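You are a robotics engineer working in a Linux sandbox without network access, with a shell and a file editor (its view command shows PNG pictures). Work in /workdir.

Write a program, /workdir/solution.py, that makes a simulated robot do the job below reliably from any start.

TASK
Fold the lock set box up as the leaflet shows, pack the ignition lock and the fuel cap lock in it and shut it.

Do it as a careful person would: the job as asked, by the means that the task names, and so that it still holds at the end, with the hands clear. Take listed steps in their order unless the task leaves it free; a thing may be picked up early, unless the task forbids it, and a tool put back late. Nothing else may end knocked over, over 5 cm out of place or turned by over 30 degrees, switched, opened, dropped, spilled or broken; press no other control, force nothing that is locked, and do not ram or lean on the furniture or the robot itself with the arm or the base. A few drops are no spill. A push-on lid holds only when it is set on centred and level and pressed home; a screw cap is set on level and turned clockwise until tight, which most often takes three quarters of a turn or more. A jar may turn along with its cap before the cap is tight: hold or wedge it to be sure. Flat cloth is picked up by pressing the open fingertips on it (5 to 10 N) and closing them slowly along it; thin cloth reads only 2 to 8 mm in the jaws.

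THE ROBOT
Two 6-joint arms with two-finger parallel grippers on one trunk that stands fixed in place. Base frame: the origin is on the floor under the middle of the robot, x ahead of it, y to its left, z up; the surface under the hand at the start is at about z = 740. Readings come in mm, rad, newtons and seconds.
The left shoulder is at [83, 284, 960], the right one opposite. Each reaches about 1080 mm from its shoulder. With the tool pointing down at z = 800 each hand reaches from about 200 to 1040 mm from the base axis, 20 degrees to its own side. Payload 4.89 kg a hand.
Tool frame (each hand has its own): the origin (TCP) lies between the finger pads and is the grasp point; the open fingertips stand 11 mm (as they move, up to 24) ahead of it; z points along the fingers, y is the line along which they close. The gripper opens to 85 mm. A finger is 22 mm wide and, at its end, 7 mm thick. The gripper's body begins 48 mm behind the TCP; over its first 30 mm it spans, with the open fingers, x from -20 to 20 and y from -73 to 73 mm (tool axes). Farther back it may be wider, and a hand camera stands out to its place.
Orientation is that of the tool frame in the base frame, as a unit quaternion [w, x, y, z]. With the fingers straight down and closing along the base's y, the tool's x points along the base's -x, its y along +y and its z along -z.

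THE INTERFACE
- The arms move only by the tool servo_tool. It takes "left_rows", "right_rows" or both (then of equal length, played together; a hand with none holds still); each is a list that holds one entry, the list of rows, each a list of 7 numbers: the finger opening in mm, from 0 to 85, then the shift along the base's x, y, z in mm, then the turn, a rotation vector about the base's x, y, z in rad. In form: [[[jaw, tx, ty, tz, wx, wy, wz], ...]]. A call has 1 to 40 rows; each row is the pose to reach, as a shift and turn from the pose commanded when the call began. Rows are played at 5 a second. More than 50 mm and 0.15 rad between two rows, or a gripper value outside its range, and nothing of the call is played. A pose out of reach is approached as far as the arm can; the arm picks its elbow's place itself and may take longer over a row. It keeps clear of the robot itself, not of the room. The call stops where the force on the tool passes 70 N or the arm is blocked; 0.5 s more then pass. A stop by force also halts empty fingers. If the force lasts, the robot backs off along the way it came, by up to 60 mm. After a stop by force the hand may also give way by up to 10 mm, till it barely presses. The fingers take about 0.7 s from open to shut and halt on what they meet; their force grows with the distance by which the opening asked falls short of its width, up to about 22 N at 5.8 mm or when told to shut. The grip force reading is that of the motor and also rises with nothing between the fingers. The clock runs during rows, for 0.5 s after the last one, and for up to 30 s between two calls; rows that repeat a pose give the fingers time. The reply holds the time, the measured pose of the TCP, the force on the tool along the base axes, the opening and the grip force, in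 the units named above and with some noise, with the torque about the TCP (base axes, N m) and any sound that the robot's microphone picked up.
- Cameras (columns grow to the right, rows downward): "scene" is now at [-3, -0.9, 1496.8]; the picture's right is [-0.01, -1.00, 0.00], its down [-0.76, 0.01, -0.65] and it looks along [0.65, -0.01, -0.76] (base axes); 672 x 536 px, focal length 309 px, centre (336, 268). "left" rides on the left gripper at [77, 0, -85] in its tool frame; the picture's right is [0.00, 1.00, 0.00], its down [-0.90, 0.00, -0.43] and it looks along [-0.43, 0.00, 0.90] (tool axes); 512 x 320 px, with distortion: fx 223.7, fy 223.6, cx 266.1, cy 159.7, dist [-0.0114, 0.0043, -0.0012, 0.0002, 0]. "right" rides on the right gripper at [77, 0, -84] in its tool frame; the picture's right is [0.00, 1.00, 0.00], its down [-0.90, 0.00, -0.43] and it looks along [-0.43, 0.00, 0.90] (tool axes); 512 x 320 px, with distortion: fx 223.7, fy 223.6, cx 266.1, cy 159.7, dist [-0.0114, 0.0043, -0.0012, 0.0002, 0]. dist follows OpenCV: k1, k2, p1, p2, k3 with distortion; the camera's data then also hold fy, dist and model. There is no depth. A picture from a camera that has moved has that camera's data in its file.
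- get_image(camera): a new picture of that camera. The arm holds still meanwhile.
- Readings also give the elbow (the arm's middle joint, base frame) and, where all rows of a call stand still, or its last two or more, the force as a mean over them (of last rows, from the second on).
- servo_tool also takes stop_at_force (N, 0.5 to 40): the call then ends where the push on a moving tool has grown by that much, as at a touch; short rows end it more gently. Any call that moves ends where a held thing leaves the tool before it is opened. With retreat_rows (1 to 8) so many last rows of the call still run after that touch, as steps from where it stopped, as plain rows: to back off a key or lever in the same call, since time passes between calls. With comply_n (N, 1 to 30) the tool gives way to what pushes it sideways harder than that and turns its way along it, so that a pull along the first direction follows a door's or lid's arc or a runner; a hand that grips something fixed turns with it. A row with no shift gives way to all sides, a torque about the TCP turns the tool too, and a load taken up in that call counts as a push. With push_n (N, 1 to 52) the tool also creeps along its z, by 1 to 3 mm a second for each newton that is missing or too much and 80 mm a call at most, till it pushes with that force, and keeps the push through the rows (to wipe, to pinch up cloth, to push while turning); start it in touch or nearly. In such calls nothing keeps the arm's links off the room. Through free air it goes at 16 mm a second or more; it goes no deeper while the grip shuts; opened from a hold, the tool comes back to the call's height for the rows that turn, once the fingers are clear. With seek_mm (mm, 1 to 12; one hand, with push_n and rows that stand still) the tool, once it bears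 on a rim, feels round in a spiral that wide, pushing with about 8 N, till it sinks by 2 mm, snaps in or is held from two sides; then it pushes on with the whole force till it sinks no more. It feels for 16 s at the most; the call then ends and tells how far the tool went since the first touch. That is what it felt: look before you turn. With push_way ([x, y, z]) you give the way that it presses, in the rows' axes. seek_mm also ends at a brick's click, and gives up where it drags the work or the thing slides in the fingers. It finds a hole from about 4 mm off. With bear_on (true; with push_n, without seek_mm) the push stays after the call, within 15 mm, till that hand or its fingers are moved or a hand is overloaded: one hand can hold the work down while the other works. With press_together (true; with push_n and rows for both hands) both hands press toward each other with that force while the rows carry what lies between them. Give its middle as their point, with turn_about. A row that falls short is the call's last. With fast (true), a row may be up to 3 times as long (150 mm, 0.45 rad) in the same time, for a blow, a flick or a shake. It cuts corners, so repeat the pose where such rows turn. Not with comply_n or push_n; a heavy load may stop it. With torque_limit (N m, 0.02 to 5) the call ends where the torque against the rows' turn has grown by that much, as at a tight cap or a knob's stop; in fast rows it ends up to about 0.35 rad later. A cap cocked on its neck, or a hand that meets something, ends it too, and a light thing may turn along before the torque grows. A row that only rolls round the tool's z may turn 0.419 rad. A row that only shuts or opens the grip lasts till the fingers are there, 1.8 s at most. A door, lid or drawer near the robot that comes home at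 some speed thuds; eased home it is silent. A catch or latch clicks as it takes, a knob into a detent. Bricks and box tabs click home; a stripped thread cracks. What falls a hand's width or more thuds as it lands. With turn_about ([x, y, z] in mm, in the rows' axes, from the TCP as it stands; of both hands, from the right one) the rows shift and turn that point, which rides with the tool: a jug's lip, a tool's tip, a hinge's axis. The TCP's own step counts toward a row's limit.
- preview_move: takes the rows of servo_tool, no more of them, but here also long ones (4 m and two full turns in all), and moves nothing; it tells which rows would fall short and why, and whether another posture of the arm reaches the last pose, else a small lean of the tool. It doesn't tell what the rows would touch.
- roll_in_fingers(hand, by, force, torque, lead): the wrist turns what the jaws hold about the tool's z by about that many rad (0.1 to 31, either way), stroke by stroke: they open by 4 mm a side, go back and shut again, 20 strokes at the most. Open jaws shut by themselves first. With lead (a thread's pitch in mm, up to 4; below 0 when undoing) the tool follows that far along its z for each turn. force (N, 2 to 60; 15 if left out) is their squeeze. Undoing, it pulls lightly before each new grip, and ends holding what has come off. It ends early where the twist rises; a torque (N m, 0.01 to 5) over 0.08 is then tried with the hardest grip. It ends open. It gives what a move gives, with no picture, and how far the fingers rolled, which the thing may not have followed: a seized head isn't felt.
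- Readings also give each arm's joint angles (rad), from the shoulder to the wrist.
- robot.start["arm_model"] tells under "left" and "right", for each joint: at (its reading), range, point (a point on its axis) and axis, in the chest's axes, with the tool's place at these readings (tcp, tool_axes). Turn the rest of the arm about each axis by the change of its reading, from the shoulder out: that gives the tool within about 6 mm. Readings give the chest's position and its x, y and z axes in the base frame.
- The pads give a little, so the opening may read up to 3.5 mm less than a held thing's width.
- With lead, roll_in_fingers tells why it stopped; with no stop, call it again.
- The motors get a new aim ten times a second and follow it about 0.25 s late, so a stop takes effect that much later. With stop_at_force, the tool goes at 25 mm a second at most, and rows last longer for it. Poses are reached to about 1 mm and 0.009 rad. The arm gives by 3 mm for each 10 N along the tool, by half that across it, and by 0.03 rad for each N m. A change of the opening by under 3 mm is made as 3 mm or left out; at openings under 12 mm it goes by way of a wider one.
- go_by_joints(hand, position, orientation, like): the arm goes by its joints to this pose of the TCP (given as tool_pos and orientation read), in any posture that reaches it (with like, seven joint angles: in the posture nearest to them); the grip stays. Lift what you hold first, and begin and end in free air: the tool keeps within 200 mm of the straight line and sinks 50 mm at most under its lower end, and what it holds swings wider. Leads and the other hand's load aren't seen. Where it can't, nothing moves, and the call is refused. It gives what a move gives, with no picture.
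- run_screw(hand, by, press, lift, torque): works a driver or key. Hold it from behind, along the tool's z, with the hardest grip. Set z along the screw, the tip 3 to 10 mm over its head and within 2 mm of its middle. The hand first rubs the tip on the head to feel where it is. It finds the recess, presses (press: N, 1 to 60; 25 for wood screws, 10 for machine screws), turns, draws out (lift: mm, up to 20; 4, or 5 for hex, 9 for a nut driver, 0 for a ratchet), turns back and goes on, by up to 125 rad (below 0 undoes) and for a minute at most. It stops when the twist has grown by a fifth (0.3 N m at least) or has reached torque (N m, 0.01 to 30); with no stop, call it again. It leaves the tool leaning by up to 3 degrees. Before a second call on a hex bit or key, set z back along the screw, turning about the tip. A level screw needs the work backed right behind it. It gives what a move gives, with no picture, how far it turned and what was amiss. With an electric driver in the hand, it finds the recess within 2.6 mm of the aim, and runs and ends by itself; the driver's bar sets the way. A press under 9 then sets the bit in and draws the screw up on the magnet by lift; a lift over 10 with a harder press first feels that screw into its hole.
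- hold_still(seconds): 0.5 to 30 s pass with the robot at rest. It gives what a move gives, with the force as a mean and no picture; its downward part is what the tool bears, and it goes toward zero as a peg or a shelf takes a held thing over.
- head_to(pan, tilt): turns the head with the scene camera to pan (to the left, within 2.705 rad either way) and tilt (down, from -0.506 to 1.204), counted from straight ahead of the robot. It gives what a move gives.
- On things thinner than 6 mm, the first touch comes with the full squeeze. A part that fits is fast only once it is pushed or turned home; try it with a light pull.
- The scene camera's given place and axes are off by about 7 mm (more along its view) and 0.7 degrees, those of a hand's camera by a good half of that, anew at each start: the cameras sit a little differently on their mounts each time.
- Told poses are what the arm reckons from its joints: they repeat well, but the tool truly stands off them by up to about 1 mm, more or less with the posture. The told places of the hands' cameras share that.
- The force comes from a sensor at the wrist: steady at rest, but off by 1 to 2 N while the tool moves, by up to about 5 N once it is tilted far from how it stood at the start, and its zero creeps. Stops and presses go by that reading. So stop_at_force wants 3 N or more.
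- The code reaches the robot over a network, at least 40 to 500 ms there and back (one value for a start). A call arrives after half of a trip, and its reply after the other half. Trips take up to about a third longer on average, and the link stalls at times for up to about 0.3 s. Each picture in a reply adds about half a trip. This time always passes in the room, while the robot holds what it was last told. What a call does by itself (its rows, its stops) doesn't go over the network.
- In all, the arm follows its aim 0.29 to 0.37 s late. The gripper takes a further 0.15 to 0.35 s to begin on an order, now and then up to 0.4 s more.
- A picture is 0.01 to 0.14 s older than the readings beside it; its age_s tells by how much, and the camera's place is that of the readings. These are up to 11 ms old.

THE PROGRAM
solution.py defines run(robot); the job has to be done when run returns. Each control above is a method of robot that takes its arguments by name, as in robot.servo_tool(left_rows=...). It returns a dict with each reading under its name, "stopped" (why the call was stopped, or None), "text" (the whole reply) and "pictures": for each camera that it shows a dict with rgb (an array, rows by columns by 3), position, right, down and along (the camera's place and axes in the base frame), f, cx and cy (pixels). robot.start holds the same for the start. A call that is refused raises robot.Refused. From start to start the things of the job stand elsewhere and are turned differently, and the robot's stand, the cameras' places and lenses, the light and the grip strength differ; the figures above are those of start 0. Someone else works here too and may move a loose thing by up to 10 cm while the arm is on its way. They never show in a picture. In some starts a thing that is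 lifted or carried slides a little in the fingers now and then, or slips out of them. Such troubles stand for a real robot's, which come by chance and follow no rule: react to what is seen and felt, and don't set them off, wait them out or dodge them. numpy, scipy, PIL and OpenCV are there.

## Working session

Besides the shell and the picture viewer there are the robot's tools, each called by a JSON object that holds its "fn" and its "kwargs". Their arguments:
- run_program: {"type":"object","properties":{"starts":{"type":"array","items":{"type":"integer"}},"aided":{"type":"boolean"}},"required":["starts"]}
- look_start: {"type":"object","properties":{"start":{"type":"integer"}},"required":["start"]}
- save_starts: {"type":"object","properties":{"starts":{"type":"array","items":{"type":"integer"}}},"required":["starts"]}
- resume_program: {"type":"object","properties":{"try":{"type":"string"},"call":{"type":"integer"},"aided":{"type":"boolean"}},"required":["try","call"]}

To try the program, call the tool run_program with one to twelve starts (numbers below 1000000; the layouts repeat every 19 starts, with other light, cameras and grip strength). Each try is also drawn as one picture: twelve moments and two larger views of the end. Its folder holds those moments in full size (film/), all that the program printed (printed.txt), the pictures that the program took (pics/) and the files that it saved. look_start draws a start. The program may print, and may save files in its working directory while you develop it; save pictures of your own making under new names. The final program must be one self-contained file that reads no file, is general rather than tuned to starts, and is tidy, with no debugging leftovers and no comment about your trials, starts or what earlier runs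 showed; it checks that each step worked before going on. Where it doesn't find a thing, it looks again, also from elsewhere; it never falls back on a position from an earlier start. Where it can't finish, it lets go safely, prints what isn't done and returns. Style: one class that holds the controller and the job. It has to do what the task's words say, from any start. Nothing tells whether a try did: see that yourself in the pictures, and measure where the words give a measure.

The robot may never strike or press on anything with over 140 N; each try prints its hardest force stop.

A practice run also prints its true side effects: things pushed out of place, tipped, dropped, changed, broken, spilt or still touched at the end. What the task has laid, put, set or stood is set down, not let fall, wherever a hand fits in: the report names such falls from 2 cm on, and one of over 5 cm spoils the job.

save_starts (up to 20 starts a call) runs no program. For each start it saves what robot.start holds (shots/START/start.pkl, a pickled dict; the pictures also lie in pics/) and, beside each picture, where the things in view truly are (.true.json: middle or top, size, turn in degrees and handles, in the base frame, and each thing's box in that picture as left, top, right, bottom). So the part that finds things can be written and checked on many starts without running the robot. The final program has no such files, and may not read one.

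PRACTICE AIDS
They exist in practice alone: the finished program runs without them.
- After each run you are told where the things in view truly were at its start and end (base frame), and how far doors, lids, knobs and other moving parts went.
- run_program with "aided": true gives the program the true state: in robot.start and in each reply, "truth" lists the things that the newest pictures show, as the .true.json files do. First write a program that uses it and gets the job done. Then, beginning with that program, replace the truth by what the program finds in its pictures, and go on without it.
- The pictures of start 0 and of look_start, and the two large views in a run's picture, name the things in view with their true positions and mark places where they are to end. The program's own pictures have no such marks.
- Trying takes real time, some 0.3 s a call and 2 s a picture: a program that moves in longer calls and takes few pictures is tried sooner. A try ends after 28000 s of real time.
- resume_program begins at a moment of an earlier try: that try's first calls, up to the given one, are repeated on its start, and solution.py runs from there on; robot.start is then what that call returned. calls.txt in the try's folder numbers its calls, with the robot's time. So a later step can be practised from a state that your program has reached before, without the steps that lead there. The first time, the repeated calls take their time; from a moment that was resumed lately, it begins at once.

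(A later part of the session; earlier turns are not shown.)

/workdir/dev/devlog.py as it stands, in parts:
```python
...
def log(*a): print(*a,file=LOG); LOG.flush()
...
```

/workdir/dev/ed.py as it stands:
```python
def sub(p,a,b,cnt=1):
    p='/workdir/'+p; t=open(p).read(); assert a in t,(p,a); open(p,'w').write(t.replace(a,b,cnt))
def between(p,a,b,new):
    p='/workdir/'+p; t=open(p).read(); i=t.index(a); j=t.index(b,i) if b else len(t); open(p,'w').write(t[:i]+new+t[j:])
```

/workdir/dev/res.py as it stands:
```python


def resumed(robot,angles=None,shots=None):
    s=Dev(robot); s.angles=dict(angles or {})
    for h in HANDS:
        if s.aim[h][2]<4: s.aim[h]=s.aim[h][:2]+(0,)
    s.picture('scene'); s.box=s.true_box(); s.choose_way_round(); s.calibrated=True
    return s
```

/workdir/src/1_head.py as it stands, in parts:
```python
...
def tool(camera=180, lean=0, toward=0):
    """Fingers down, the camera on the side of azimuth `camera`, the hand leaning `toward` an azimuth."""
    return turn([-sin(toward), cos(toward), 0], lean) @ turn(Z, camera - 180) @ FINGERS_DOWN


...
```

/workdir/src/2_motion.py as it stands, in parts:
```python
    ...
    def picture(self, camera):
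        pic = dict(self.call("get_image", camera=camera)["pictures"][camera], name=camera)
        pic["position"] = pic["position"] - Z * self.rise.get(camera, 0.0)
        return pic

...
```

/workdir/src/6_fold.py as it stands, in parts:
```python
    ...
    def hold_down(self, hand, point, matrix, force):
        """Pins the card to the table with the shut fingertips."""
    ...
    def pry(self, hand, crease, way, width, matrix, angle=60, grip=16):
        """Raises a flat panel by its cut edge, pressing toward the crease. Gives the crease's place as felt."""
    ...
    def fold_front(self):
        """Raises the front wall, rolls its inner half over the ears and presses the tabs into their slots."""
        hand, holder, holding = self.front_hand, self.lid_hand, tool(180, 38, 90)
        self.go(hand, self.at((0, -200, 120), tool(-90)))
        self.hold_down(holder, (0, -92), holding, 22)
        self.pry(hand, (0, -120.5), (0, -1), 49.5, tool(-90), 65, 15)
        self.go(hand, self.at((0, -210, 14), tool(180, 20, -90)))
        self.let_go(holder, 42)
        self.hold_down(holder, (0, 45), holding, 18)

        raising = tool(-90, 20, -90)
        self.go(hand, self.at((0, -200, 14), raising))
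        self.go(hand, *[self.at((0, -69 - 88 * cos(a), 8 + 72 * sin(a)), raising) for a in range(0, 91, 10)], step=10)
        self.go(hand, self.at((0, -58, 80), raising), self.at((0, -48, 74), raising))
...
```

```bash
cd /workdir && grep -n "" runs/036_start13/log.txt | grep -E "measure_angle|inspect|fit_box|slide_blank" | cut -c1-230 | tail -32; ./sl 036_start13 "fold_front" 70 "Lb|Rb|Ls|Rs"
```

```text
9:   # fit_box [[788.0, -22.7, 134.2], 0.93]  
10:   # fit_box [[788.0, -22.7, 134.2], 0.99]  
41:   # fit_box [[787.9, -22.6, 134.3], 0.99]  
45:   # fit_box [[787.9, -22.6, 134.2], 0.87]  
46:   # fit_box [[787.9, -22.3, 134.2], 0.92]  
47:   # fit_box [[787.9, -22.3, 134.2], 0.99]  
50:35 slide_blank:705<lay_out_blank L[-0.4 305.3 60.1]f[0 0 0]w0 F[0. -191.1 60.4]f[0 0 0]w0 box(-1.4,-1.8,0.2) 
51:36 slide_blank:706<lay_out_blank PIC left box(-1.4,-1.8,0.2) ign[646 -370 757] fue[720 366 756]
52:37 slide_blank:706<lay_out_blank PIC right box(-1.4,-1.8,0.2) ign[646 -370 757] fue[720 366 756]
53:   # fit_box [[789.2, -21.1, 134.6], 0.67]  
54:38 slide_blank:708<lay_out_blank L[0.2 305.2 11.9]f[0 0 1]w0 F[0.1 -190.7 12. ]f[0 0 1]w0 box(-1.4,-1.8,0.2) 
55:39 slide_blank:709<lay_out_blank L[0.5 295.5 0.1]f[-1 5 3]w0 F[-0.5 -181.2 0.5]f[0 -5 2]w0 box(-1.2,-0.3,0.2) 
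56:40 slide_blank:711<lay_out_blank L[100.2 196.3 -0.1]f[2 6 3]w0 F[-241.1 -136.2 -0.1]f[-1 -3 3]w0 box(-112.4,-9.6,45.9) 
57:41 slide_blank:713<lay_out_blank L[-0.1 304. 9.9]f[-1 0 0]w0 F[-0.7 -189.4 9.8]f[0 0 0]w0 box(-0.7,0.0,0.2) 
58:42 slide_blank:714<lay_out_blank box(-0.7,0.0,0.2) 
62:   # fit_box [[717.1, 62.6, -180.2], 1.0]  
66:   # fit_box [[715.8, 62.5, -180.1], 0.92]  
67:   # fit_box [[716.4, 62.8, -180.1], 0.94]  
68:   # fit_box [[716.4, 62.8, -180.1], 1.0]  
87:   # fit_box [[715.5, 64.8, -180.0], 0.87]  
92:   # fit_box [[715.3, 64.9, -179.9], 0.94]  
121:   # fit_box [[714.0, 64.0, -179.7], 0.94]  
122:   # measure_angle 82 ('side-', 0.12) 
123:   # measure_angle 83 ('side+', 0.08) 
141:   # fit_box [[713.7, 63.6, -179.7], 0.91]  
142:   # measure_angle 79 ('front ear+', 0.07) 
143:   # measure_angle 82 ('front ear-', 0.08) 
161:   # fit_box [[713.6, 63.8, -179.6], 0.9]  
162:   # measure_angle 0 ('back ear+', 0.05) 
163:   # measure_angle 82 ('back ear-', 0.11) 
177:   # fit_box [[713.5, 63.9, -179.5], 0.89]  
178:   # measure_angle 81 ('back ear+', 0.05) 
142 fold_front:855 F[-0.4 -199.9 119.7]f[1 0 0]w0 box(1.1,-0.3,-0.1) Lf=83 Rf=85
143 hold_down:740 L[-0.5 -91. 14.7]f[-1 1 3]w0 F[-0.5 -200. 119.9]f[1 0 0]w0 box(1.1,-0.2,-0.1) Lf=83 Rf=85
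144 hold_down:742 L[0.3 -91.6 4.9]f[-7 3 26]w0 F[-0.9 -199.9 120.4]f[0 0 0]w0 box(1.1,-0.2,-0.1) Lf=83 Rf=85
145 hold_down:746 L[0.3 -91.6 4.9]f[0 -1 25]w0 F[-0.8 -200. 120.2]f[1 0 0]w0 box(1.1,-0.2,-0.1) Lf=83 Rf=85
146 pry:761 L[0.3 -91.6 4.9]f[0 -1 25]w0 F[-0.8 -188.9 9.7]f[1 0 0]w0 box(1.1,-0.2,-0.1) Lf=83 Rf=85
147 pry:763 L[0.1 -91.2 4.9]f[0 1 25]w0 F[-0.8 -180.6 0.3]f[0 -10 2]w0 box(1.1,-0.1,-0.0) Lf=83 Rf=85
148 pry:769 L[0.3 -90. 4.8]f[-1 4 25]w0 F[-0.9 -179.7 0.3]f[1 -13 2]w0 box(1.1,0.9,-0.0) Lf=83 Rf=85
149 pry:773 L[0.3 -89.5 5. ]f[0 4 24]w0 F[-0.6 -152.7 46.4]f[-2 -10 11]w0 box(0.9,1.7,-0.2) I=16 Lf=83 Rf=85 T=47
150 pry:774 L[0.4 -89.5 5. ]f[-2 5 25]w0 F[-1.2 -192.9 11.5]f[1 0 0]w0 box(0.9,1.7,-0.2) I=2 Lf=83 Rf=85 T=19
   # pry [0.0, -119.9]  
151 fold_front:858 L[0.4 -89.6 5. ]f[-1 5 25]w0 F[-0.6 -209.9 14.8]f[1 0 0]w0 box(0.9,1.7,-0.2) I=2 Lf=83 Rf=85 T=19
152 let_go:824 L[0.7 -46.8 109.5]f[0 1 2]w0 F[-0. -209.8 13.9]f[1 0 0]w0 box(0.9,1.7,-0.2) I=2 Lf=83 Rf=85 T=19
153 hold_down:740 L[0.1 45.4 14.4]f[-1 1 2]w0 F[-0. -209.9 14. ]f[1 0 0]w0 box(0.9,1.7,-0.2) I=2 Lf=83 Rf=85 T=19
154 hold_down:742 L[0.5 45.9 4.7]f[-7 2 23]w0 F[-0.4 -209.9 14.4]f[1 0 0]w0 box(0.9,1.7,-0.2) I=2 Lf=83 Rf=85 T=19
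155 hold_down:746 L[0.4 45.9 4.8]f[-1 1 22]w0 F[-0.3 -209.9 14.2]f[1 0 0]w0 box(0.9,1.7,-0.2) I=2 Lf=83 Rf=85 T=19
156 fold_front:863 L[0.5 45.9 4.8]f[-2 2 22]w0 F[-0.6 -199.6 14.5]f[1 0 0]w0 box(0.9,1.7,-0.2) I=2 Lf=83 Rf=85 T=19
157 fold_front:864 L[0.4 45.9 4.8]f[-1 0 22]w0 F[-0.6 -69.6 80.7]f[2 -2 0]w0 box(0.9,1.7,-0.2) F=78 I=9 Lf=86 Rf=87 T=34
158 fold_front:865 L[0.5 45.9 4.8]f[-1 1 22]w0 F[-0.6 -48.3 75.6]f[1 -2 2]w0 box(0.9,1.7,-0.2) F=91 I=9 Lf=97 Rf=96 T=36
159 fold_front:866 L[0.5 45.9 4.8]f[-1 2 22]w0 F[-1.2 -149.7 84.1]f[1 0 0]w0 box(0.9,1.7,-0.2) F=44 I=4 Lf=83 Rf=85 T=21
160 fold_front:874 L[0.5 45.9 4.8]f[-2 1 22]w0 F[39.8 -176.4 71. ]f[1 0 0]w56 box(0.9,1.7,-0.2) F=44 I=4 Lf=83 Rf=85 T=21
161 fold_front:875 L[0.5 45.9 4.8]f[-1 0 22]w0 F[39.2 -76.8 69.2]f[2 -2 0]w56 box(0.9,1.7,-0.2) F=90 I=7 Lf=94 Rf=93 T=32
162 fold_front:876 L[0.5 45.9 4.8]f[-1 1 22]w0 F[39.4 -53.6 29.4]f[1 1 4]w33 box(0.9,1.7,-0.2) F=90 I=46 Lf=93 Rf=93 T=84
163 fold_front:877 L[0.5 45.9 4.8]f[-1 1 22]w0 F[39.6 -60.3 24.2]f[0 5 11]w18 box(0.9,1.7,-0.2) F=89 I=62 Lf=90 Rf=90 T=97
164 let_go:824 L[0.8 61.1 110. ]f[-1 1 2]w0 F[39.7 -60.5 23.9]f[-1 5 12]w19 box(1.1,1.4,-0.1) F=89 I=62 Lf=90 Rf=90 T=97
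165 fold_front:879 L[0.8 61.1 110.1]f[-1 1 2]w0 F[40.3 -62.5 23.9]f[-1 4 13]w19 box(1.4,-1.0,-0.3) F=89 I=63 Lf=90 Rf=90 T=96
166 fold_front:880 L[0.8 61.1 110.1]f[-1 1 2]w0 F[40.3 -62.8 23.9]f[0 4 12]w18 box(1.3,-1.4,-0.3) F=89 I=64 Lf=90 Rf=90 T=96
167 pth:897 L[-45.9 -63.4 81.5]f[-1 1 -1]w0 F[40.4 -63.1 23.8]f[0 3 12]w18 box(1.4,-2.0,-0.4) F=89 I=66 Lf=90 Rf=90 T=94
168 pth:900 L[-46.3 -63.6 62.3]f[-1 1 0]w0 F[40.4 -63.2 23.8]f[-1 3 11]w18 box(1.4,-2.0,-0.4) F=89 I=66 Lf=90 Rf=90 T=94
169 pth:902 L[-45.5 -63.1 55.9]f[-2 3 6]w0 F[40.4 -63.3 23.8]f[-1 2 11]w18 box(1.3,-2.0,-0.4) F=89 I=67 Lf=90 Rf=90 T=94
170 pth:902 L[-45.5 -63.1 55.4]f[-2 6 10]w0 F[40.4 -63.4 23.8]f[1 2 11]w18 box(1.4,-2.1,-0.4) F=89 I=67 Lf=90 Rf=90 T=93
171 pth:902 L[-45.3 -63.1 55.3]f[-3 7 16]w0 F[40.4 -63.5 23.8]f[1 2 10]w18 box(1.4,-2.1,-0.4) F=89 I=67 Lf=90 Rf=90 T=93
172 pth:902 L[-45.4 -63.2 55. ]f[-3 5 21]w0 F[40.4 -63.5 23.8]f[1 2 12]w18 box(1.3,-2.1,-0.6) F=89 I=67 Lf=90 Rf=90 T=93
173 pth:902 L[-45.3 -63.2 54.9]f[-4 6 27]w0 F[40.3 -63.8 23.9]f[2 2 12]w18 box(1.3,-2.1,-0.6) F=89 I=67 Lf=90 Rf=90 T=93
174 pth:902 L[-45.2 -63.3 54.9]f[-4 7 30]w0 F[40.3 -63.8 23.9]f[2 2 9]w18 box(1.3,-2.1,-0.6) F=89 I=67 Lf=90 Rf=90 T=93
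175 pth:902 L[-45.5 -63.5 54.9]f[-5 8 36]w0 F[40.4 -63.9 23.9]f[1 1 10]w18 box(1.3,-2.2,-0.7) F=89 I=67 Lf=90 Rf=90 T=93
176 pth:902 L[-45.6 -63.7 54.8]f[-5 9 40]w0 F[40.4 -64. 23.9]f[3 1 9]w18 box(1.3,-2.2,-0.7) F=89 I=67 Lf=90 Rf=90 T=94
177 pth:902 L[-45.5 -63.8 54.8]f[-7 10 46]w0 F[40.5 -64.1 23.9]f[3 1 8]w18 box(1.3,-2.4,-0.7) F=89 I=67 Lf=90 Rf=90 T=94
178 pth:902 L[-45.6 -64. 54.7]f[-7 11 51]w0 F[40.5 -64.2 23.8]f[3 1 8]w18 box(1.2,-2.6,-0.8) F=89 I=66 Lf=90 Rf=90 T=94
179 pth:905 L[-45.2 -64.4 54.6]f[-7 10 51]w0 F[40.6 -64.3 23.8]f[3 0 9]w19 box(1.2,-2.9,-0.7) F=89 I=65 Lf=90 Rf=90 T=95
180 pth:906 L[-45.2 -63.7 81.7]f[-1 1 -2]w0 F[40.6 -64.2 23.9]f[0 0 11]w18 box(1.2,-2.9,-0.7) F=89 I=66 Lf=90 Rf=90 T=94
181 pth:909 L[-45.1 -63.7 81.4]f[-1 2 -2]w0 F[40.3 -64.2 24.3]f[0 1 1]w18 box(1.2,-2.9,-0.7) F=89 I=68 Lf=90 Rf=90 T=92
182 pth:910 L[-45.1 -63.7 81.4]f[-1 2 -2]w0 F[40.5 -64. 24. ]f[0 0 2]w18 box(1.1,-2.3,-0.7) F=89 I=72 Lf=90 Rf=90 T=90
183 pth:900 L[-45.1 -63.7 61.9]f[-1 2 -1]w0 F[40.4 -63.9 24.1]f[-1 0 4]w18 box(1.1,-2.0,-0.7) F=89 I=72 Lf=90 Rf=90 T=90
184 pth:902 L[-45.1 -63.5 56.2]f[-1 4 7]w0 F[40.5 -64. 24.1]f[1 0 1]w18 box(1.1,-2.1,-0.7) F=89 I=73 Lf=90 Rf=90 T=89
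185 pth:902 L[-45.1 -63.4 55.9]f[-3 4 12]w0 F[40.5 -64.1 24.1]f[1 -1 2]w17 box(1.1,-2.1,-0.7) F=89 I=73 Lf=90 Rf=90 T=89
186 pth:902 L[-45. -63.7 55.9]f[-4 5 16]w0 F[40.4 -64.1 24.1]f[2 -1 3]w17 box(1.1,-2.1,-0.7) F=89 I=74 Lf=90 Rf=90 T=89
187 pth:902 L[-45.1 -63.8 55.7]f[-4 6 21]w0 F[40.4 -64.1 24.1]f[2 -1 3]w17 box(1.1,-2.2,-0.7) F=89 I=74 Lf=90 Rf=90 T=89
188 pth:902 L[-45.1 -63.8 55.7]f[-4 7 27]w0 F[40.4 -64.1 24.1]f[2 -1 0]w17 box(1.1,-2.2,-0.7) F=89 I=74 Lf=90 Rf=90 T=89
189 pth:902 L[-45. -63.9 55.6]f[-5 8 32]w0 F[40.3 -64.3 24.1]f[3 -1 0]w17 box(1.1,-2.2,-0.7) F=89 I=74 Lf=90 Rf=90 T=89
190 pth:902 L[-45.1 -64. 55.6]f[-6 9 38]w0 F[40.3 -64.3 24.1]f[3 -2 2]w17 box(1.1,-2.2,-0.7) F=89 I=74 Lf=90 Rf=90 T=89
191 pth:902 L[-45.3 -63.7 55.2]f[-7 10 43]w0 F[40.3 -64.4 24.1]f[4 -2 2]w17 box(1.1,-2.3,-0.9) F=89 I=74 Lf=90 Rf=90 T=89
192 pth:902 L[-45.2 -63.9 55.2]f[-7 11 48]w0 F[40.3 -64.5 24.1]f[4 -2 -1]w17 box(1.1,-2.3,-0.9) F=89 I=74 Lf=90 Rf=90 T=89
193 pth:902 L[-45.3 -64.1 55. ]f[-8 12 54]w0 F[40.5 -64.6 24.1]f[4 -3 -1]w17 box(1.1,-2.5,-0.9) F=89 I=74 Lf=90 Rf=90 T=89
194 pth:905 L[-45.2 -64.9 55.1]f[-8 11 54]w0 F[40.5 -64.6 24.2]f[4 -3 0]w17 box(0.8,-3.0,-1.1) F=89 I=73 Lf=90 Rf=90 T=90
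195 pth:906 L[-45.7 -63.4 81.6]f[-2 1 -2]w0 F[40.2 -63.9 24.3]f[0 0 3]w17 box(1.0,-2.1,-0.9) F=89 I=75 Lf=90 Rf=90 T=88
196 pth:909 L[-45.7 -63.4 81.5]f[-1 1 -2]w0 F[40. -63.8 24.6]f[1 0 0]w17 box(0.8,-1.6,-0.8) F=89 I=78 Lf=90 Rf=90 T=86
197 pth:910 L[-45.7 -63.4 81.5]f[-1 1 -2]w0 F[40.3 -63.4 25. ]f[1 0 1]w16 box(1.1,-0.9,-0.8) F=89 I=84 Lf=90 Rf=90 T=82
198 pth:900 L[-45.9 -63.4 62.4]f[-2 1 -1]w0 F[40.3 -63.4 24.9]f[0 0 2]w16 box(1.2,-0.9,-0.7) F=89 I=84 Lf=90 Rf=90 T=82
199 pth:902 L[-45.6 -63. 57.2]f[-3 5 8]w0 F[40.3 -63.5 24.7]f[2 0 0]w16 box(0.9,-0.9,-0.8) F=89 I=85 Lf=90 Rf=90 T=82
200 pth:902 L[-45.5 -63.1 56.8]f[-4 6 13]w0 F[40.3 -63.7 24.7]f[2 -1 0]w16 box(0.9,-1.0,-1.0) F=89 I=85 Lf=90 Rf=90 T=81
201 pth:902 L[-45.5 -63.3 56.6]f[-4 7 18]w0 F[40.4 -63.8 24.7]f[3 -1 -1]w16 box(0.9,-1.0,-1.0) F=89 I=85 Lf=90 Rf=90 T=81
202 pth:902 L[-45.6 -63.3 56.4]f[-5 6 23]w0 F[40.4 -63.8 24.7]f[3 -2 1]w15 box(0.9,-1.1,-1.0) F=89 I=86 Lf=90 Rf=90 T=81
203 pth:902 L[-45.6 -63.3 56.4]f[-5 6 28]w0 F[40.4 -63.9 24.8]f[4 -2 -1]w15 box(0.9,-1.1,-1.0) F=89 I=86 Lf=90 Rf=90 T=81
204 pth:902 L[-45.3 -63.5 56.3]f[-6 7 34]w0 F[40.4 -63.9 24.8]f[4 -2 -2]w15 box(0.9,-1.1,-1.0) F=89 I=86 Lf=90 Rf=90 T=81
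205 pth:902 L[-45.3 -63.6 56.2]f[-7 8 39]w0 F[40.4 -64. 24.8]f[3 -2 -1]w15 box(0.9,-1.1,-1.1) F=89 I=86 Lf=90 Rf=90 T=81
206 pth:902 L[-45.3 -63.8 56.1]f[-8 9 45]w0 F[40.3 -64.2 24.8]f[5 -3 0]w15 box(0.7,-1.1,-1.2) F=89 I=86 Lf=90 Rf=90 T=81
207 pth:902 L[-45.3 -64. 56.2]f[-8 10 50]w0 F[40.4 -64.2 24.8]f[5 -3 -2]w15 box(0.8,-1.2,-1.2) F=89 I=86 Lf=90 Rf=90 T=81
208 pth:902 L[-45.3 -64.2 56.1]f[-9 11 56]w0 F[40.5 -64.3 24.8]f[4 -3 -2]w15 box(0.8,-1.4,-1.2)t1 F=89 I=86 Lf=90 Rf=90 T=81
209 pth:905 L[-45.2 -64.6 56. ]f[-9 11 55]w0 F[40.5 -64.5 24.8]f[5 -3 -1]w16 box(0.7,-1.9,-1.4)t1 F=89 I=86 Lf=90 Rf=90 T=81
210 pth:906 L[-45.3 -64. 81.3]f[-2 2 -2]w0 F[40.3 -63.3 25. ]f[0 1 2]w15 box(0.8,-0.3,-1.2) F=89 I=91 Lf=90 Rf=90 T=78
211 pth:911 L[-54.6 99.9 100. ]f[-1 1 -1]w0 F[40.4 -63.4 25. ]f[1 1 2]w14 box(0.7,-0.1,-1.2) F=89 I=92 Lf=90 Rf=90 T=77
```

View /workdir/runs/036_start13/film.png

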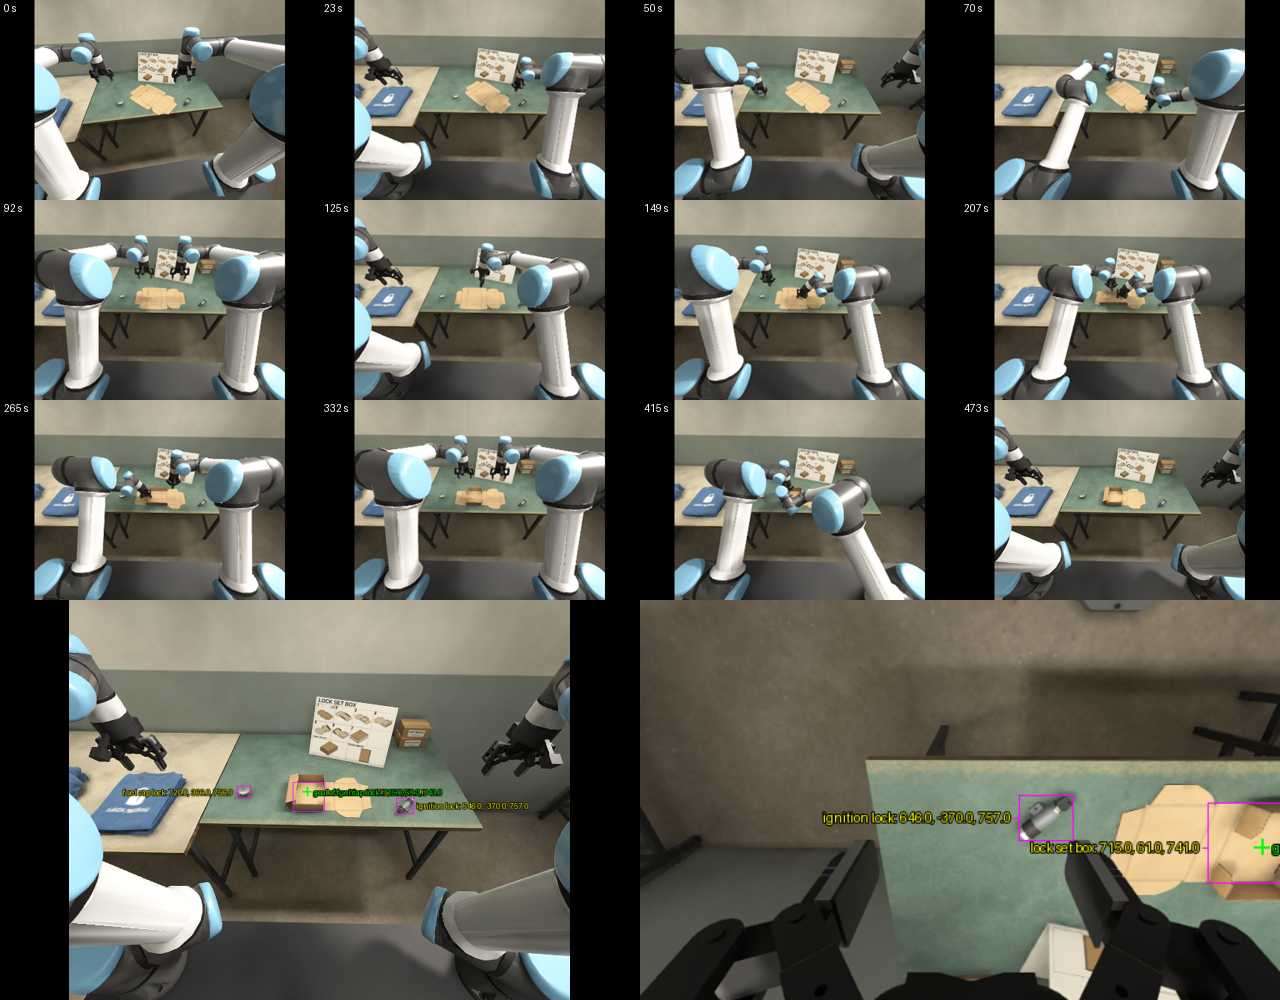

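```bash
cd /workdir && for d in runs/033_* runs/035_* runs/036_*; do echo "== $d"; n=$(grep -n "fold_front" $d/log.txt | head -1 | cut -d: -f1); [ -z "$n" ] && continue; awk '/pry.*fold_front/{last=$0} /fold_front:/{a[++k]=$0} /press_tabs_home/{if(!p){p=1; print last; for(i=k-3;i<=k;i++)print a[i]}}' $d/log.txt | sed -E 's/ (Lf|Rf|Lb|Rb|Ls|Rs)=-?[0-9]+//g; s/ L\[[^w]*w0//; s/STOP.*/STOP/; s/<fold_front//' | cut -c1-150; done
```

```text
== runs/033_start0
116 pry:764 F[0. -194.7 11.3]f[0 1 0]w0 box(0.2,1.1,0.5) I=19 T=5
128 fold_front:866 F[40.1 -53. 35.8]f[-3 3 17]w36 box(0.5,1.2,0.3) F=90 I=98 T=29
129 fold_front:867 F[40.2 -58.6 32.6]f[-5 6 28]w22 box(0.6,1.2,0.2) F=89 I=108 T=35
131 fold_front:869 F[39.9 -65.9 18.2]f[1 0 3]w11 box(0.2,-0.7,0.0) F=90 I=122 T=53
132 fold_front:870 F[39.9 -65.8 17.9]f[0 0 2]w10 box(0.2,-0.2,0.0) F=90 I=121 T=56
== runs/033_start1
135 pry:764 F[-0. -194.8 11. ]f[0 0 0]w0 box(1.5,1.1,-0.3) I=18 T=6
147 fold_front:866 F[39.7 -52.5 38.1]f[-5 2 23]w35 box(1.1,1.2,-0.2) F=91 I=97 T=24
148 fold_front:867 F[39.9 -58.6 36.3]f[-9 5 38]w23 box(1.5,1.3,-0.3) F=89 I=108 T=28
150 fold_front:869 F[40.5 -64.3 21.3]f[1 1 7]w9 box(1.1,1.8,-0.2) F=91 I=122 T=57
151 fold_front:870 F[40.5 -64.4 21.1]f[1 0 7]w9 box(1.1,1.8,-0.2) F=90 I=120 T=59
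== runs/033_start2
135 pry:764 F[-0.4 -194. 11.7]f[0 0 1]w0 box(2.2,1.2,0.2) I=22 T=3
148 fold_front:866 F[40.1 -53.9 29.2]f[-1 1 7]w34 box(2.1,1.5,0.1) F=90 I=114 T=18
149 fold_front:867 F[40.3 -59.3 20. ]f[1 9 7]w20 box(2.1,1.2,-0.0) F=90 I=119 T=38
151 fold_front:869 F[40.4 -66.5 17.4]f[0 -2 2]w12 box(2.1,-2.5,0.1) F=90 I=123 T=50
152 fold_front:870 F[40.2 -66. 16.7]f[0 -1 2]w10 box(1.4,-1.3,0.1) F=90 I=122 T=56
== runs/033_start3
134 pry:764 F[-0.8 -194. 11.2]f[0 0 0]w0 box(-1.6,1.1,-0.4) I=11 T=10
146 fold_front:866 F[39.8 -52.5 38.6]f[-7 3 20]w40 box(-1.3,1.2,-0.3) F=88 I=94 T=26
147 fold_front:867 F[39.8 -53.5 33. ]f[-5 18 25]w38 box(-1.4,1.0,-0.2) F=89 I=104 T=29
150 fold_front:869 F[40.7 -65.3 16.4]f[1 -1 4]w11 box(-0.4,-0.8,-0.3) F=90 I=122 T=54
151 fold_front:870 F[40.3 -65.5 16. ]f[1 -1 4]w10 box(-0.6,-0.6,-0.2) F=90 I=121 T=56
== runs/033_start4
117 pry:764 F[-0.1 -191.8 11.2]f[0 0 0]w0 box(-0.1,3.0,-0.2) I=22 T=3
130 fold_front:866 F[40.2 -54. 27.7]f[1 1 5]w33 box(0.1,2.9,-0.2) F=90 I=120 T=16
131 fold_front:867 F[40.5 -57. 21.7]f[-1 15 8]w23 box(0.1,2.1,0.0) F=90 I=123 T=29
133 fold_front:869 F[40.6 -66.3 16.6]f[0 -1 3]w13 box(0.1,-2.1,-0.0) F=90 I=123 T=50
134 fold_front:870 F[40.5 -66.3 16.1]f[0 -1 2]w11 box(0.1,-1.2,0.0) F=90 I=122 T=55
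== runs/033_start5
== runs/035_start3
137 pry:774 F[-0. -194.1 11.3]f[0 0 0]w0 box(-1.7,0.7,-0.4) I=19 T=6
150 fold_front:877 F[40.8 -58.7 31.9]f[0 -1 -1]w22 box(-1.7,0.7,-0.4) F=89 I=108 T=37 STOP
151 fold_front:877 F[41.1 -60.1 28.9]f[-1 4 17]w20 box(-1.7,0.7,-0.4) F=89 I=113 T=40
153 fold_front:879 F[39.9 -65.2 18.5]f[0 1 1]w12 box(-2.0,-0.5,-0.0)t1 B=-1 F=90 I=123 T=51
154 fold_front:880 F[39.9 -65.4 18.4]f[0 0 1]w11 box(-1.9,-0.4,-0.1) B=-1 F=90 I=122 T=54
== runs/035_start5
117 pry:774 F[0. -193.4 11.5]f[-1 1 0]w0 box(-0.7,1.2,-0.2) I=20 T=5
130 fold_front:876 F[40. -53.2 31.3]f[-3 2 10]w35 box(-0.9,1.5,-0.2) F=90 I=107 T=32
131 fold_front:877 F[40.4 -59.5 28.2]f[-2 5 19]w20 box(-0.9,1.5,-0.2) F=89 I=113 T=40
133 fold_front:879 F[40.6 -66. 17.3]f[0 -1 3]w12 box(-1.3,-1.1,0.0) F=91 I=123 T=52
134 fold_front:880 F[40.5 -66.1 16.8]f[0 -1 2]w10 box(-2.0,-1.0,0.1) F=90 I=121 T=56
== runs/035_start6
136 pry:774 F[0.1 -193.1 11.6]f[-1 1 1]w0 box(0.6,1.1,-0.2) I=21 T=4
148 fold_front:876 F[40.4 -53.6 32.7]f[-2 1 9]w35 box(0.2,1.1,-0.1) F=90 I=110 T=24
149 fold_front:877 F[40.8 -59.7 27.9]f[-3 4 20]w21 box(0.6,1.1,-0.1) F=89 I=115 T=37
152 fold_front:879 F[40. -66.3 19.2]f[-1 -1 3]w12 box(-0.4,-1.5,-0.0)t1 B=-1 F=91 I=124 T=50
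153 fold_front:880 F[40.1 -65.6 18.6]f[0 0 2]w10 box(-0.4,0.2,-0.0) F=91 I=121 T=57
== runs/035_start7
116 pry:774 F[-0.2 -194.3 11.5]f[-1 0 0]w0 box(1.1,0.9,-0.2) I=19 T=5
129 fold_front:876 F[40.8 -53.1 31.8]f[1 2 9]w32 box(1.9,1.0,-0.0) F=91 I=102 T=26
130 fold_front:877 F[40.7 -57.8 28.5]f[-1 8 20]w24 box(1.9,1.0,-0.0) F=89 I=113 T=32
132 fold_front:879 F[40.1 -66.5 17.7]f[0 -1 4]w11 box(1.6,-1.1,-0.1) F=91 I=123 T=54
133 fold_front:880 F[40.6 -66.5 17.1]f[0 -1 3]w9 box(1.7,-0.2,-0.0) F=91 I=121 T=58
== runs/035_start8
117 pry:774 F[-0.9 -194.3 11.2]f[0 -1 1]w0 box(-0.3,0.5,-0.4) I=15 T=8
129 fold_front:876 F[39.7 -52.9 35.9]f[-2 1 16]w34 box(-0.1,0.8,-0.1) F=91 I=96 T=31
130 fold_front:877 F[39.7 -60.6 31.4]f[-6 1 27]w19 box(0.3,0.8,-0.2) F=89 I=110 T=41
132 fold_front:879 F[40.3 -65. 19.2]f[0 -1 3]w10 box(-0.3,0.2,-0.1)t1 B=-1 F=91 I=122 T=55
133 fold_front:880 F[40.3 -65.3 18.8]f[0 -1 3]w9 box(-0.3,0.4,-0.1)t1 B=-1 F=91 I=121 T=59
== runs/035_start9
118 pry:774 F[-0.8 -191.7 11.1]f[-1 1 1]w0 box(1.4,3.3,-0.1) I=21 T=5
132 fold_front:877 F[40.1 -59.7 21.1]f[-1 2 1]w16 box(1.5,2.5,0.0) F=90 I=123 T=41 STOP
133 fold_front:877 F[40.1 -60.8 20.8]f[-1 6 4]w16 box(1.5,2.5,0.0) F=90 I=124 T=42
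135 fold_front:879 F[40.7 -66.5 18.5]f[-2 0 4]w11 box(1.8,-0.7,-0.2) F=91 I=123 T=54
136 fold_front:880 F[40.8 -66.3 18. ]f[-1 0 3]w10 box(1.9,-0.6,-0.1) F=91 I=121 T=58
== runs/036_start10
158 pry:774 F[-0. -192.5 10.9]f[1 0 1]w0 box(-0.9,2.3,-0.1) I=23 T=3
170 fold_front:876 F[40.5 -49.8 47.2]f[-8 7 36]w38 box(-0.7,2.0,-0.1) F=92 I=91 T=8
171 fold_front:877 F[40.6 -59. 30.7]f[-4 7 23]w21 box(-0.7,2.0,-0.1) F=89 I=115 T=32
173 fold_front:879 F[40.6 -65.7 19. ]f[0 0 4]w10 box(-1.6,0.2,0.0)t1 B=-1 F=91 I=123 T=54
174 fold_front:880 F[40.6 -66.2 18.5]f[0 0 3]w9 box(-1.5,0.3,-0.0) F=91 I=121 T=58
== runs/036_start11
130 pry:774 F[-0.5 -192.1 11.1]f[0 1 1]w0 box(-0.6,2.9,0.1) I=14 T=9
142 fold_front:876 F[40.1 -51.8 38.3]f[-2 2 20]w37 box(-0.7,3.4,0.1) F=88 I=95 T=28
143 fold_front:877 F[40.2 -57.6 36.2]f[-6 8 33]w22 box(-0.6,3.2,0.1) F=89 I=106 T=33
145 fold_front:879 F[40.2 -64.5 20.1]f[0 2 5]w10 box(-1.8,0.9,-0.4) F=91 I=122 T=54
146 fold_front:880 F[40.2 -64.8 19.7]f[0 1 4]w10 box(-1.8,0.9,-0.4) F=90 I=121 T=58
== runs/036_start12
138 pry:774 F[-0.7 -193.4 12.1]f[0 -1 0]w0 box(-0.9,1.3,0.0) I=24 T=2
150 fold_front:876 F[40.2 -53. 35.4]f[-2 2 15]w34 box(-1.4,1.2,-0.2) F=90 I=109 T=19
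151 fold_front:877 F[40.1 -58.1 32.9]f[-6 7 30]w23 box(-1.4,1.2,-0.2) F=89 I=114 T=28
153 fold_front:879 F[40.3 -65.9 18.5]f[-1 0 2]w10 box(-1.8,-0.3,0.0)t1 B=-1 F=91 I=122 T=56
154 fold_front:880 F[40.3 -65.9 18.2]f[-1 0 1]w9 box(-1.8,-0.1,0.0) B=-1 F=91 I=121 T=59
== runs/036_start13
150 pry:774 F[-1.2 -192.9 11.5]f[1 0 0]w0 box(0.9,1.7,-0.2) I=2 T=19
162 fold_front:876 F[39.4 -53.6 29.4]f[1 1 4]w33 box(0.9,1.7,-0.2) F=90 I=46 T=84
163 fold_front:877 F[39.6 -60.3 24.2]f[0 5 11]w18 box(0.9,1.7,-0.2) F=89 I=62 T=97
165 fold_front:879 F[40.3 -62.5 23.9]f[-1 4 13]w19 box(1.4,-1.0,-0.3) F=89 I=63 T=96
166 fold_front:880 F[40.3 -62.8 23.9]f[0 4 12]w18 box(1.3,-1.4,-0.3) F=89 I=64 T=96
== runs/036_start14
150 pry:774 F[-0.5 -191.4 11.5]f[0 0 0]w0 box(0.7,2.6,0.1) I=22 T=4
162 fold_front:876 F[39.7 -54.2 29.7]f[0 1 5]w32 box(0.3,2.7,-0.1) F=90 I=116 T=19
163 fold_front:877 F[39.4 -57.5 22.9]f[0 11 7]w22 box(0.2,1.6,-0.3) F=90 I=119 T=34
165 fold_front:879 F[39.7 -65.8 20. ]f[0 -2 4]w14 box(0.2,-2.5,-0.1) B=-1 F=90 I=124 T=46
166 fold_front:880 F[39.8 -65.5 19. ]f[0 -1 3]w12 box(0.1,-1.5,-0.1) B=-1 F=90 I=122 T=52
== runs/036_start15
136 pry:774 F[-0.2 -195.7 11.8]f[0 0 0]w0 box(0.6,-0.1,0.4) I=23 T=2
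148 fold_front:876 F[40.7 -53.9 36.1]f[-3 0 17]w36 box(0.6,-0.1,0.4) F=90 I=109 T=18
149 fold_front:877 F[40.5 -60. 34.1]f[-7 2 32]w22 box(0.6,-0.1,0.4) F=89 I=113 T=29
151 fold_front:879 F[40.6 -65.5 18.8]f[0 -1 2]w11 box(0.2,-0.5,0.3) F=91 I=123 T=53
152 fold_front:880 F[40.8 -65.6 18.3]f[-1 0 1]w10 box(0.2,0.0,0.3) F=91 I=121 T=57
== runs/036_start16
138 pry:774 F[-0.3 -192. 11.9]f[1 1 1]w0 box(1.0,3.2,0.0) I=22 T=3
151 fold_front:876 F[40. -54.5 28.7]f[1 2 5]w33 box(0.9,3.2,0.1) F=90 I=119 T=17
152 fold_front:877 F[40.2 -56.7 25.1]f[-1 15 14]w22 box(0.9,2.9,-0.0) F=90 I=123 T=29
154 fold_front:879 F[40.8 -66.6 18.5]f[1 -1 5]w11 box(0.9,-1.7,0.2) F=91 I=124 T=52
155 fold_front:880 F[40.4 -66.7 17.6]f[1 -1 3]w9 box(0.5,-0.9,0.1) F=91 I=121 T=58
== runs/036_start17
117 pry:774 F[-0.1 -192.8 11.1]f[0 0 0]w0 box(-0.8,2.5,-0.3) I=1 T=21
129 fold_front:876 F[40.3 -51.8 34.3]f[-2 1 14]w34 box(-1.2,2.5,-0.2) F=91 I=88 T=43
130 fold_front:877 F[40.7 -59.5 25.3]f[-1 4 14]w18 box(-1.2,2.5,-0.2) F=89 I=108 T=52
133 fold_front:879 F[40.3 -65.3 19.1]f[0 1 4]w9 box(-1.6,0.5,-0.2)t1 F=91 I=121 T=58
134 fold_front:880 F[40.3 -65.6 19. ]f[0 1 4]w9 box(-1.6,0.5,-0.2) F=90 I=120 T=59
== runs/036_start18
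137 pry:774 F[0.1 -193. 11.3]f[1 0 0]w0 box(0.9,2.2,0.1) I=17 T=7
149 fold_front:876 F[40. -52.6 37.6]f[-4 3 21]w36 box(1.0,2.2,0.1) F=89 I=96 T=29
150 fold_front:877 F[39.9 -58.5 36.3]f[-7 6 36]w21 box(1.0,2.2,0.1) F=89 I=108 T=33
152 fold_front:879 F[40.2 -64.7 21.4]f[2 2 7]w10 box(0.4,1.1,0.0) F=91 I=121 T=56
153 fold_front:880 F[40.3 -65. 21. ]f[1 2 7]w9 box(0.4,1.1,0.0) F=90 I=120 T=60
```

```bash
cd /workdir && ls runs/036_start13; sed -n '160,168p;180,183p' runs/036_start13/calls.txt | cut -c1-600
```

```text
calls.txt
film
film.png
log.txt
pics
printed.txt
shots.json
solution.py
160 378.5 s servo_tool
161 381.7 s servo_tool
162 385.9 s servo_tool
163 388.2 s servo_tool
164 390.6 s servo_tool
165 392.2 s servo_tool
166 393.9 s hold_still
167 397.7 s servo_tool
168 398.7 s servo_tool
180 416.8 s servo_tool
181 418.8 s servo_tool
182 420.0 s servo_tool
183 421.0 s servo_tool
```

```bash
cd /workdir && for d in runs/033_* runs/035_* runs/036_*; do echo -n "$(basename $d) "; grep "pry.*fold_front" $d/log.txt | tail -4 | sed -E 's/ (Lf|Rf|Lb|Rb|Ls|Rs)=-?[0-9]+//g; s/^[0-9]+ pry[^ ]* //; s/L\[[^f]*f/L/; s/F\[[^f]*f/F/; s/w0//g; s/box\([^,]*,([^,]*),[^)]*\)/b\1/' | tr '\n' '|'; echo; done
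```

```text
033_start0 L[0 0 20] F[0 -11 3] b0.0|L[0 2 20] F[-1 -13 3] b0.1|L[0 4 20] F[1 -5 3] b1.1 I=47 T=21|L[-1 3 20] F[0 1 0] b1.1 I=19 T=5|
033_start1 L[1 0 25] F[0 -12 4] b0.1|L[1 2 25] F[0 -13 3] b0.1|L[1 3 24] F[-3 -9 10] b1.1 I=46 T=20|L[1 3 25] F[0 0 0] b1.1 I=18 T=6|
033_start2 L[0 4 24] F[0 -14 2] b-0.1|L[-1 6 24] F[0 -15 2] b0.5|L[0 7 23] F[-4 -9 9] b1.2 I=52 T=15|L[-1 7 24] F[0 0 1] b1.2 I=22 T=3|
033_start3 L[0 -2 23] F[-2 -11 2] b-0.6|L[0 0 23] F[-2 -13 2] b0.3|L[0 1 22] F[-3 -10 10] b1.1 I=34 T=30|L[-1 1 23] F[0 0 0] b1.1 I=11 T=10|
033_start4 L[-1 1 23] F[0 -13 2] b1.9|L[-2 2 23] F[0 -15 2] b2.2|L[-1 3 22] F[-2 -8 9] b3.0 I=53 T=15|L[-1 3 23] F[0 0 0] b3.0 I=22 T=3|
033_start5 
035_start3 L[2 -1 24] F[-3 -11 3] b-0.5|L[2 2 24] F[-1 -13 2] b0.5|L[0 3 24] F[-5 -9 10] b0.7 I=46 T=20|L[-1 3 24] F[0 0 0] b0.7 I=19 T=6|
035_start5 L[-1 0 22] F[0 -9 1] b0.2|L[-1 2 22] F[0 -14 1] b1.1|L[-1 3 22] F[-2 -8 10] b1.2 I=48 T=18|L[-2 3 22] F[-1 1 0] b1.2 I=20 T=5|
035_start6 L[-1 0 24] F[-2 -12 3] b-0.1|L[-1 2 25] F[-1 -14 3] b0.2|L[-1 3 25] F[-2 -7 8] b1.1 I=49 T=18|L[-2 3 25] F[-1 1 1] b1.1 I=21 T=4|
035_start7 L[-1 -1 23] F[0 -10 2] b-0.1|L[-1 1 24] F[0 -13 1] b0.9|L[-1 2 24] F[-2 -8 8] b0.9 I=46 T=19|L[-2 3 24] F[-1 0 0] b0.9 I=19 T=5|
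035_start8 L[1 0 23] F[0 -13 2] b-0.5|L[1 2 23] F[-1 -14 2] b-0.2|L[1 2 23] F[-2 -9 10] b0.5 I=39 T=26|L[1 3 23] F[0 -1 1] b0.5 I=15 T=8|
035_start9 L[0 6 22] F[0 -11 2] b2.3|L[0 8 23] F[0 -15 2] b3.3|L[-1 9 23] F[-2 -9 9] b3.3 I=50 T=18|L[0 8 22] F[-1 1 1] b3.3 I=21 T=5|
036_start10 L[0 2 22] F[0 -13 2] b1.3|L[0 3 22] F[0 -15 2] b1.8|L[0 4 22] F[-2 -7 9] b2.3 I=53 T=15|L[0 4 22] F[1 0 1] b2.3 I=23 T=3|
036_start11 L[0 3 21] F[0 -13 2] b1.9|L[-1 4 21] F[0 -14 2] b2.7|L[0 5 21] F[-1 -7 8] b2.9 I=38 T=29|L[-1 6 21] F[0 1 1] b2.9 I=14 T=9|
036_start12 L[0 1 26] F[1 -14 3] b0.2|L[0 3 26] F[1 -16 3] b1.0|L[0 3 25] F[-3 -10 10] b1.3 I=54 T=13|L[0 3 26] F[0 -1 0] b1.3 I=24 T=2|
036_start13 L[0 1 25] F[0 -10 2] b-0.1|L[-1 4 25] F[1 -13 2] b0.9|L[0 4 24] F[-2 -10 11] b1.7 I=16 T=47|L[-2 5 25] F[1 0 0] b1.7 I=2 T=19|
036_start14 L[-1 4 19] F[1 -11 2] b1.6|L[-1 5 20] F[0 -14 2] b2.0|L[0 6 19] F[-3 -8 8] b2.6 I=51 T=16|L[-1 6 20] F[0 0 0] b2.6 I=22 T=4|
036_start15 L[0 1 24] F[0 -13 2] b-1.1|L[-1 2 24] F[0 -14 2] b-1.0|L[0 4 24] F[-1 -9 10] b-0.1 I=54 T=13|L[-1 4 24] F[0 0 0] b-0.1 I=23 T=2|
036_start16 L[0 2 26] F[0 -13 0] b2.4|L[0 3 26] F[-1 -15 1] b2.5|L[1 4 25] F[-2 -9 10] b3.2 I=51 T=16|L[0 3 25] F[1 1 1] b3.2 I=22 T=3|
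036_start17 L[3 -2 24] F[0 -9 2] b0.6|L[2 2 25] F[-2 -13 3] b2.3|L[1 4 24] F[-2 -9 10] b2.5 I=15 T=50|L[0 3 25] F[0 0 0] b2.5 I=1 T=21|
036_start18 L[-2 -1 24] F[1 -9 2] b1.2|L[-3 1 24] F[1 -13 2] b2.1|L[-2 2 24] F[0 -7 6] b2.2 I=42 T=24|L[-2 2 24] F[1 0 0] b2.2 I=17 T=7|
```

```bash
cd /workdir && cat dev/exp.py; grep -B3 -m1 "fold_front:855" runs/036_start13/log.txt | cut -c1-120;  grep -B5 -m1 "fold_front:855" runs/036_start17/log.txt | cut -c1-120
python3 - <<'E'
exec(open('/workdir/dev/ed.py').read())
sub('src/6_fold.py','self.hold_down(holder, (0, -92), holding, 22)\n        self.pry(hand, (0, -120.5), (0, -1), 49.5, tool(-90), 65, 15)',
 'self.hold_down(holder, (0, -92), holding, 36)\n        # A firm push along the inner wall keeps the narrow rim flat, so that the wall bends at its own crease.\n        self.pry(hand, (0, -120.5), (0, -1), 49.5, tool(-90), 65, 21)')
E
cat > dev/exp.py <<'E'
def run(robot):
    s=resumed(robot,{'side+':83,'side-':83,'front ear+':80,'front ear-':80,'back ear+':80,'back ear-':80})
    s.inspect=lambda: None
    try: s.fold_front()
    except Exception: log(traceback.format_exc())
    s.picture('scene')
E
./mk "dev/res.py dev/exp.py"
```

```text
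def run(robot):
    s=resumed(robot); hand='right'; s.table_edge=495; s.floor_room=np.full(MAP.shape[:2],500.); name='ignition lock'
    def T(tag):
        t=s.truth[name]; p=s.measured(hand)[0]
        log(f"  >> {tag} t={s.reply['time']:.1f} rel={(np.array(t['centre'])-p).round(0)} z={t['foot_top_z']} yaw={t['yaw']} tilt={t['tilt']} w={s.opening(hand):.1f} g={s.reply[hand+'_grip_force']:.1f} f={s.force(hand).round(1)}")
    s.picture(hand)
    for k in range(5):
        t=s.truth[name]; lock=dict(name=name,middle=np.array(t['centre'][:2]),heading=t['yaw'])
        m=s.grasp(hand,lock); T('grasped')
        if m is None: s.picture(hand); continue
        s.shift(hand,(0,0,20 if k<3 else 50),holding=True); T('up')
        for j in range(6):
            s.shift(hand,(40*(-1)**j,0,0),step=20,holding=True); T('move')
            if not s.holds(hand,lock): break
        s.shift(hand,(0,0,4-s.tip(hand)[2]),step=3,stop_at_force=4.5,holding=True); T('down')
        s.shift(hand,jaw=60); s.shift(hand,(0,0,90)); s.picture(hand); T('free')
141 look_from:266<look_at_box PIC right box(1.0,-0.4,-0.0) Lb=84 Lf=83 Ls=78 Rf=85 Rs=81 ign[646 -370 757] fue[720 366 7
   # fit_box [[713.5, 63.9, -179.5], 0.89]  
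   # measure_angle 81 ('back ear+', 0.05) 
142 fold_front:855 F[-0.4 -199.9 119.7]f[1 0 0]w0 box(1.1,-0.3,-0.1) Lb=84 Lf=83 Rb=85 Rf=85 Rs=81
107 look_from:266<look_at_box PIC left box(-0.3,0.2,0.1) Lb=84 Lf=84 Ls=80 Rf=84 Rs=82 ign[964 -363 757] fue[812 322 756
108 look_from:266<look_at_box PIC right box(-0.3,0.2,0.1) Lb=84 Lf=84 Ls=80 Rf=84 Rs=82 ign[964 -363 757] fue[812 322 75
   # fit_box [[712.4, 65.4, -179.9], 0.91]  
   # measure_angle 81 ('back ear+', 0.16) 
   # measure_angle 83 ('back ear-', 0.27) 
109 fold_front:855 F[-0. -199.9 119.7]f[0 0 0]w0 box(-0.2,0.5,0.1) Lb=84 Lf=84 Rb=85 Rf=84 Rs=82
1325 solution.py
```

{"fn": "resume_program", "kwargs": {"try": "036_start13", "call": 141, "aided": true}}

```text
start 13: the program ran to its end; ended at 419 s after 43 calls; force stops 0; side effects: none; picture: runs/037_start13/film.png
truly, at the start (base frame, mm): lock set box middle [788.0, -20.0, 741.0], turned 134.0 degrees; ignition lock middle [646.0, -370.0, 757.0], turned -46.0 degrees; lock set box inside top [787.0, -21.0, 743.0], turned 134.0 degrees; fuel cap lock middle [718.0, 238.0, 756.0], turned -120.0 degrees; lock set box lid flap middle [599.0, -205.0, 741.0], turned to 0.0 degrees (shut 90.0, open 0.0); lock set box right front ear middle [775.0, 129.0, 741.0], turned to -0.0 degrees (shut 90.0, open 0.0); lock set box lid middle [659.0, -147.0, 741.0], turned to -0.0 degrees (shut 90.0, open 0.0); lock set box right side middle [707.0, 63.0, 741.0], turned to 0.0 degrees (shut 90.0, open 0.0); lock set box left lid wing middle [730.0, -224.0, 741.0], turned to 0.0 degrees (shut 90.0, open 0.0); lock set box right lid wing middle [583.0, -74.0, 741.0], turned to 0.0 degrees (shut 90.0, open 0.0); lock set box back wall middle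 [722.0, -85.0, 741.0], turned to -0.0 degrees (shut 90.0, open 0.0); lock set box inner wall middle [894.0, 83.0, 741.0], turned to 0.0 degrees (shut 90.0, open 0.0); lock set box wall top middle [874.0, 65.0, 741.0], turned to -0.0 degrees (shut 90.0, open 0.0); lock set box front wall middle [855.0, 45.0, 741.0], turned to -0.0 degrees (shut 90.0, open 0.0); lock set box left back ear middle [803.0, -167.0, 741.0], turned to 0.0 degrees (shut 90.0, open 0.0); lock set box right back ear middle [641.0, -3.0, 741.0], turned to 0.0 degrees (shut 90.0, open 0.0)
truly, at the end (base frame, mm): lock set box middle [715.0, 64.0, 742.0], turned -180.0 degrees; ignition lock middle [646.0, -370.0, 757.0], turned -46.0 degrees; lock set box inside top [715.0, 62.0, 743.0], turned -180.0 degrees; fuel cap lock middle [720.0, 366.0, 756.0], turned -120.0 degrees; lock set box wall top middle [715.0, 130.0, 790.0], turned to 87.2 degrees (shut 90.0, open 0.0); lock set box right back ear middle [650.0, -4.0, 766.0], turned to 84.6 degrees (shut 90.0, open 0.0); lock set box left front ear middle [777.0, 130.0, 766.0], turned to 89.6 degrees (shut 90.0, open 0.0); lock set box inner wall middle [715.0, 126.0, 766.0], turned to 91.9 degrees (shut 90.0, open 0.0); lock set box front wall middle [715.0, 133.0, 766.0], turned to 89.4 degrees (shut 90.0, open 0.0); lock set box left side middle [807.0, 64.0, 766.0], turned to 89.2 degrees (shut 90.0, open 0.0); lock set box back wall middle [715.0, -29.0, 741.0], turned to -0.0 degrees (shut 90.0, open 0.0); lock set box right side middle [623.0, 64.0, 766.0], turned to 89.2 degrees (shut 90.0, open 0.0); lock set box right front ear middle [652.0, 130.0, 766.0], turned to 89.6 degrees (shut 90.0, open 0.0); lock set box right lid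 wing middle [610.0, -120.0, 742.0], turned to 0.0 degrees (shut 90.0, open 0.0); lock set box lid middle [715.0, -117.0, 742.0], turned to 0.0 degrees (shut 90.0, open 0.0); lock set box left back ear middle [780.0, -4.0, 766.0], turned to 84.4 degrees (shut 90.0, open 0.0)
truly, parts that move: lock set box lid flap turns from 90 (shut) to 0 (open) degrees: 0 at the start, 0 to 0 on the way, -0 at the end; lock set box right front ear turns from 90 (shut) to 0 (open) degrees: -0 at the start, -13.5 to 147.6 on the way, 89.6 at the end; lock set box lid turns from 90 (shut) to 0 (open) degrees: -0 at the start, -0.1 to 0.1 on the way, 0 at the end; lock set box right side turns from 90 (shut) to 0 (open) degrees: 0 at the start, 0 to 141 on the way, 89.2 at the end; lock set box left lid wing turns from 90 (shut) to 0 (open) degrees: 0 at the start, 0 to 0 on the way, -0 at the end; lock set box right lid wing turns from 90 (shut) to 0 (open) degrees: 0 at the start, 0 to 0 on the way, 0 at the end; lock set box back wall turns from 90 (shut) to 0 (open) degrees: -0 at the start, -1 to 0.2 on the way, -0 at the end; lock set box inner wall turns from 90 (shut) to 0 (open) degrees: 0 at the start, -0.1 to 125.3 on the way, 91.9 at the end
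```

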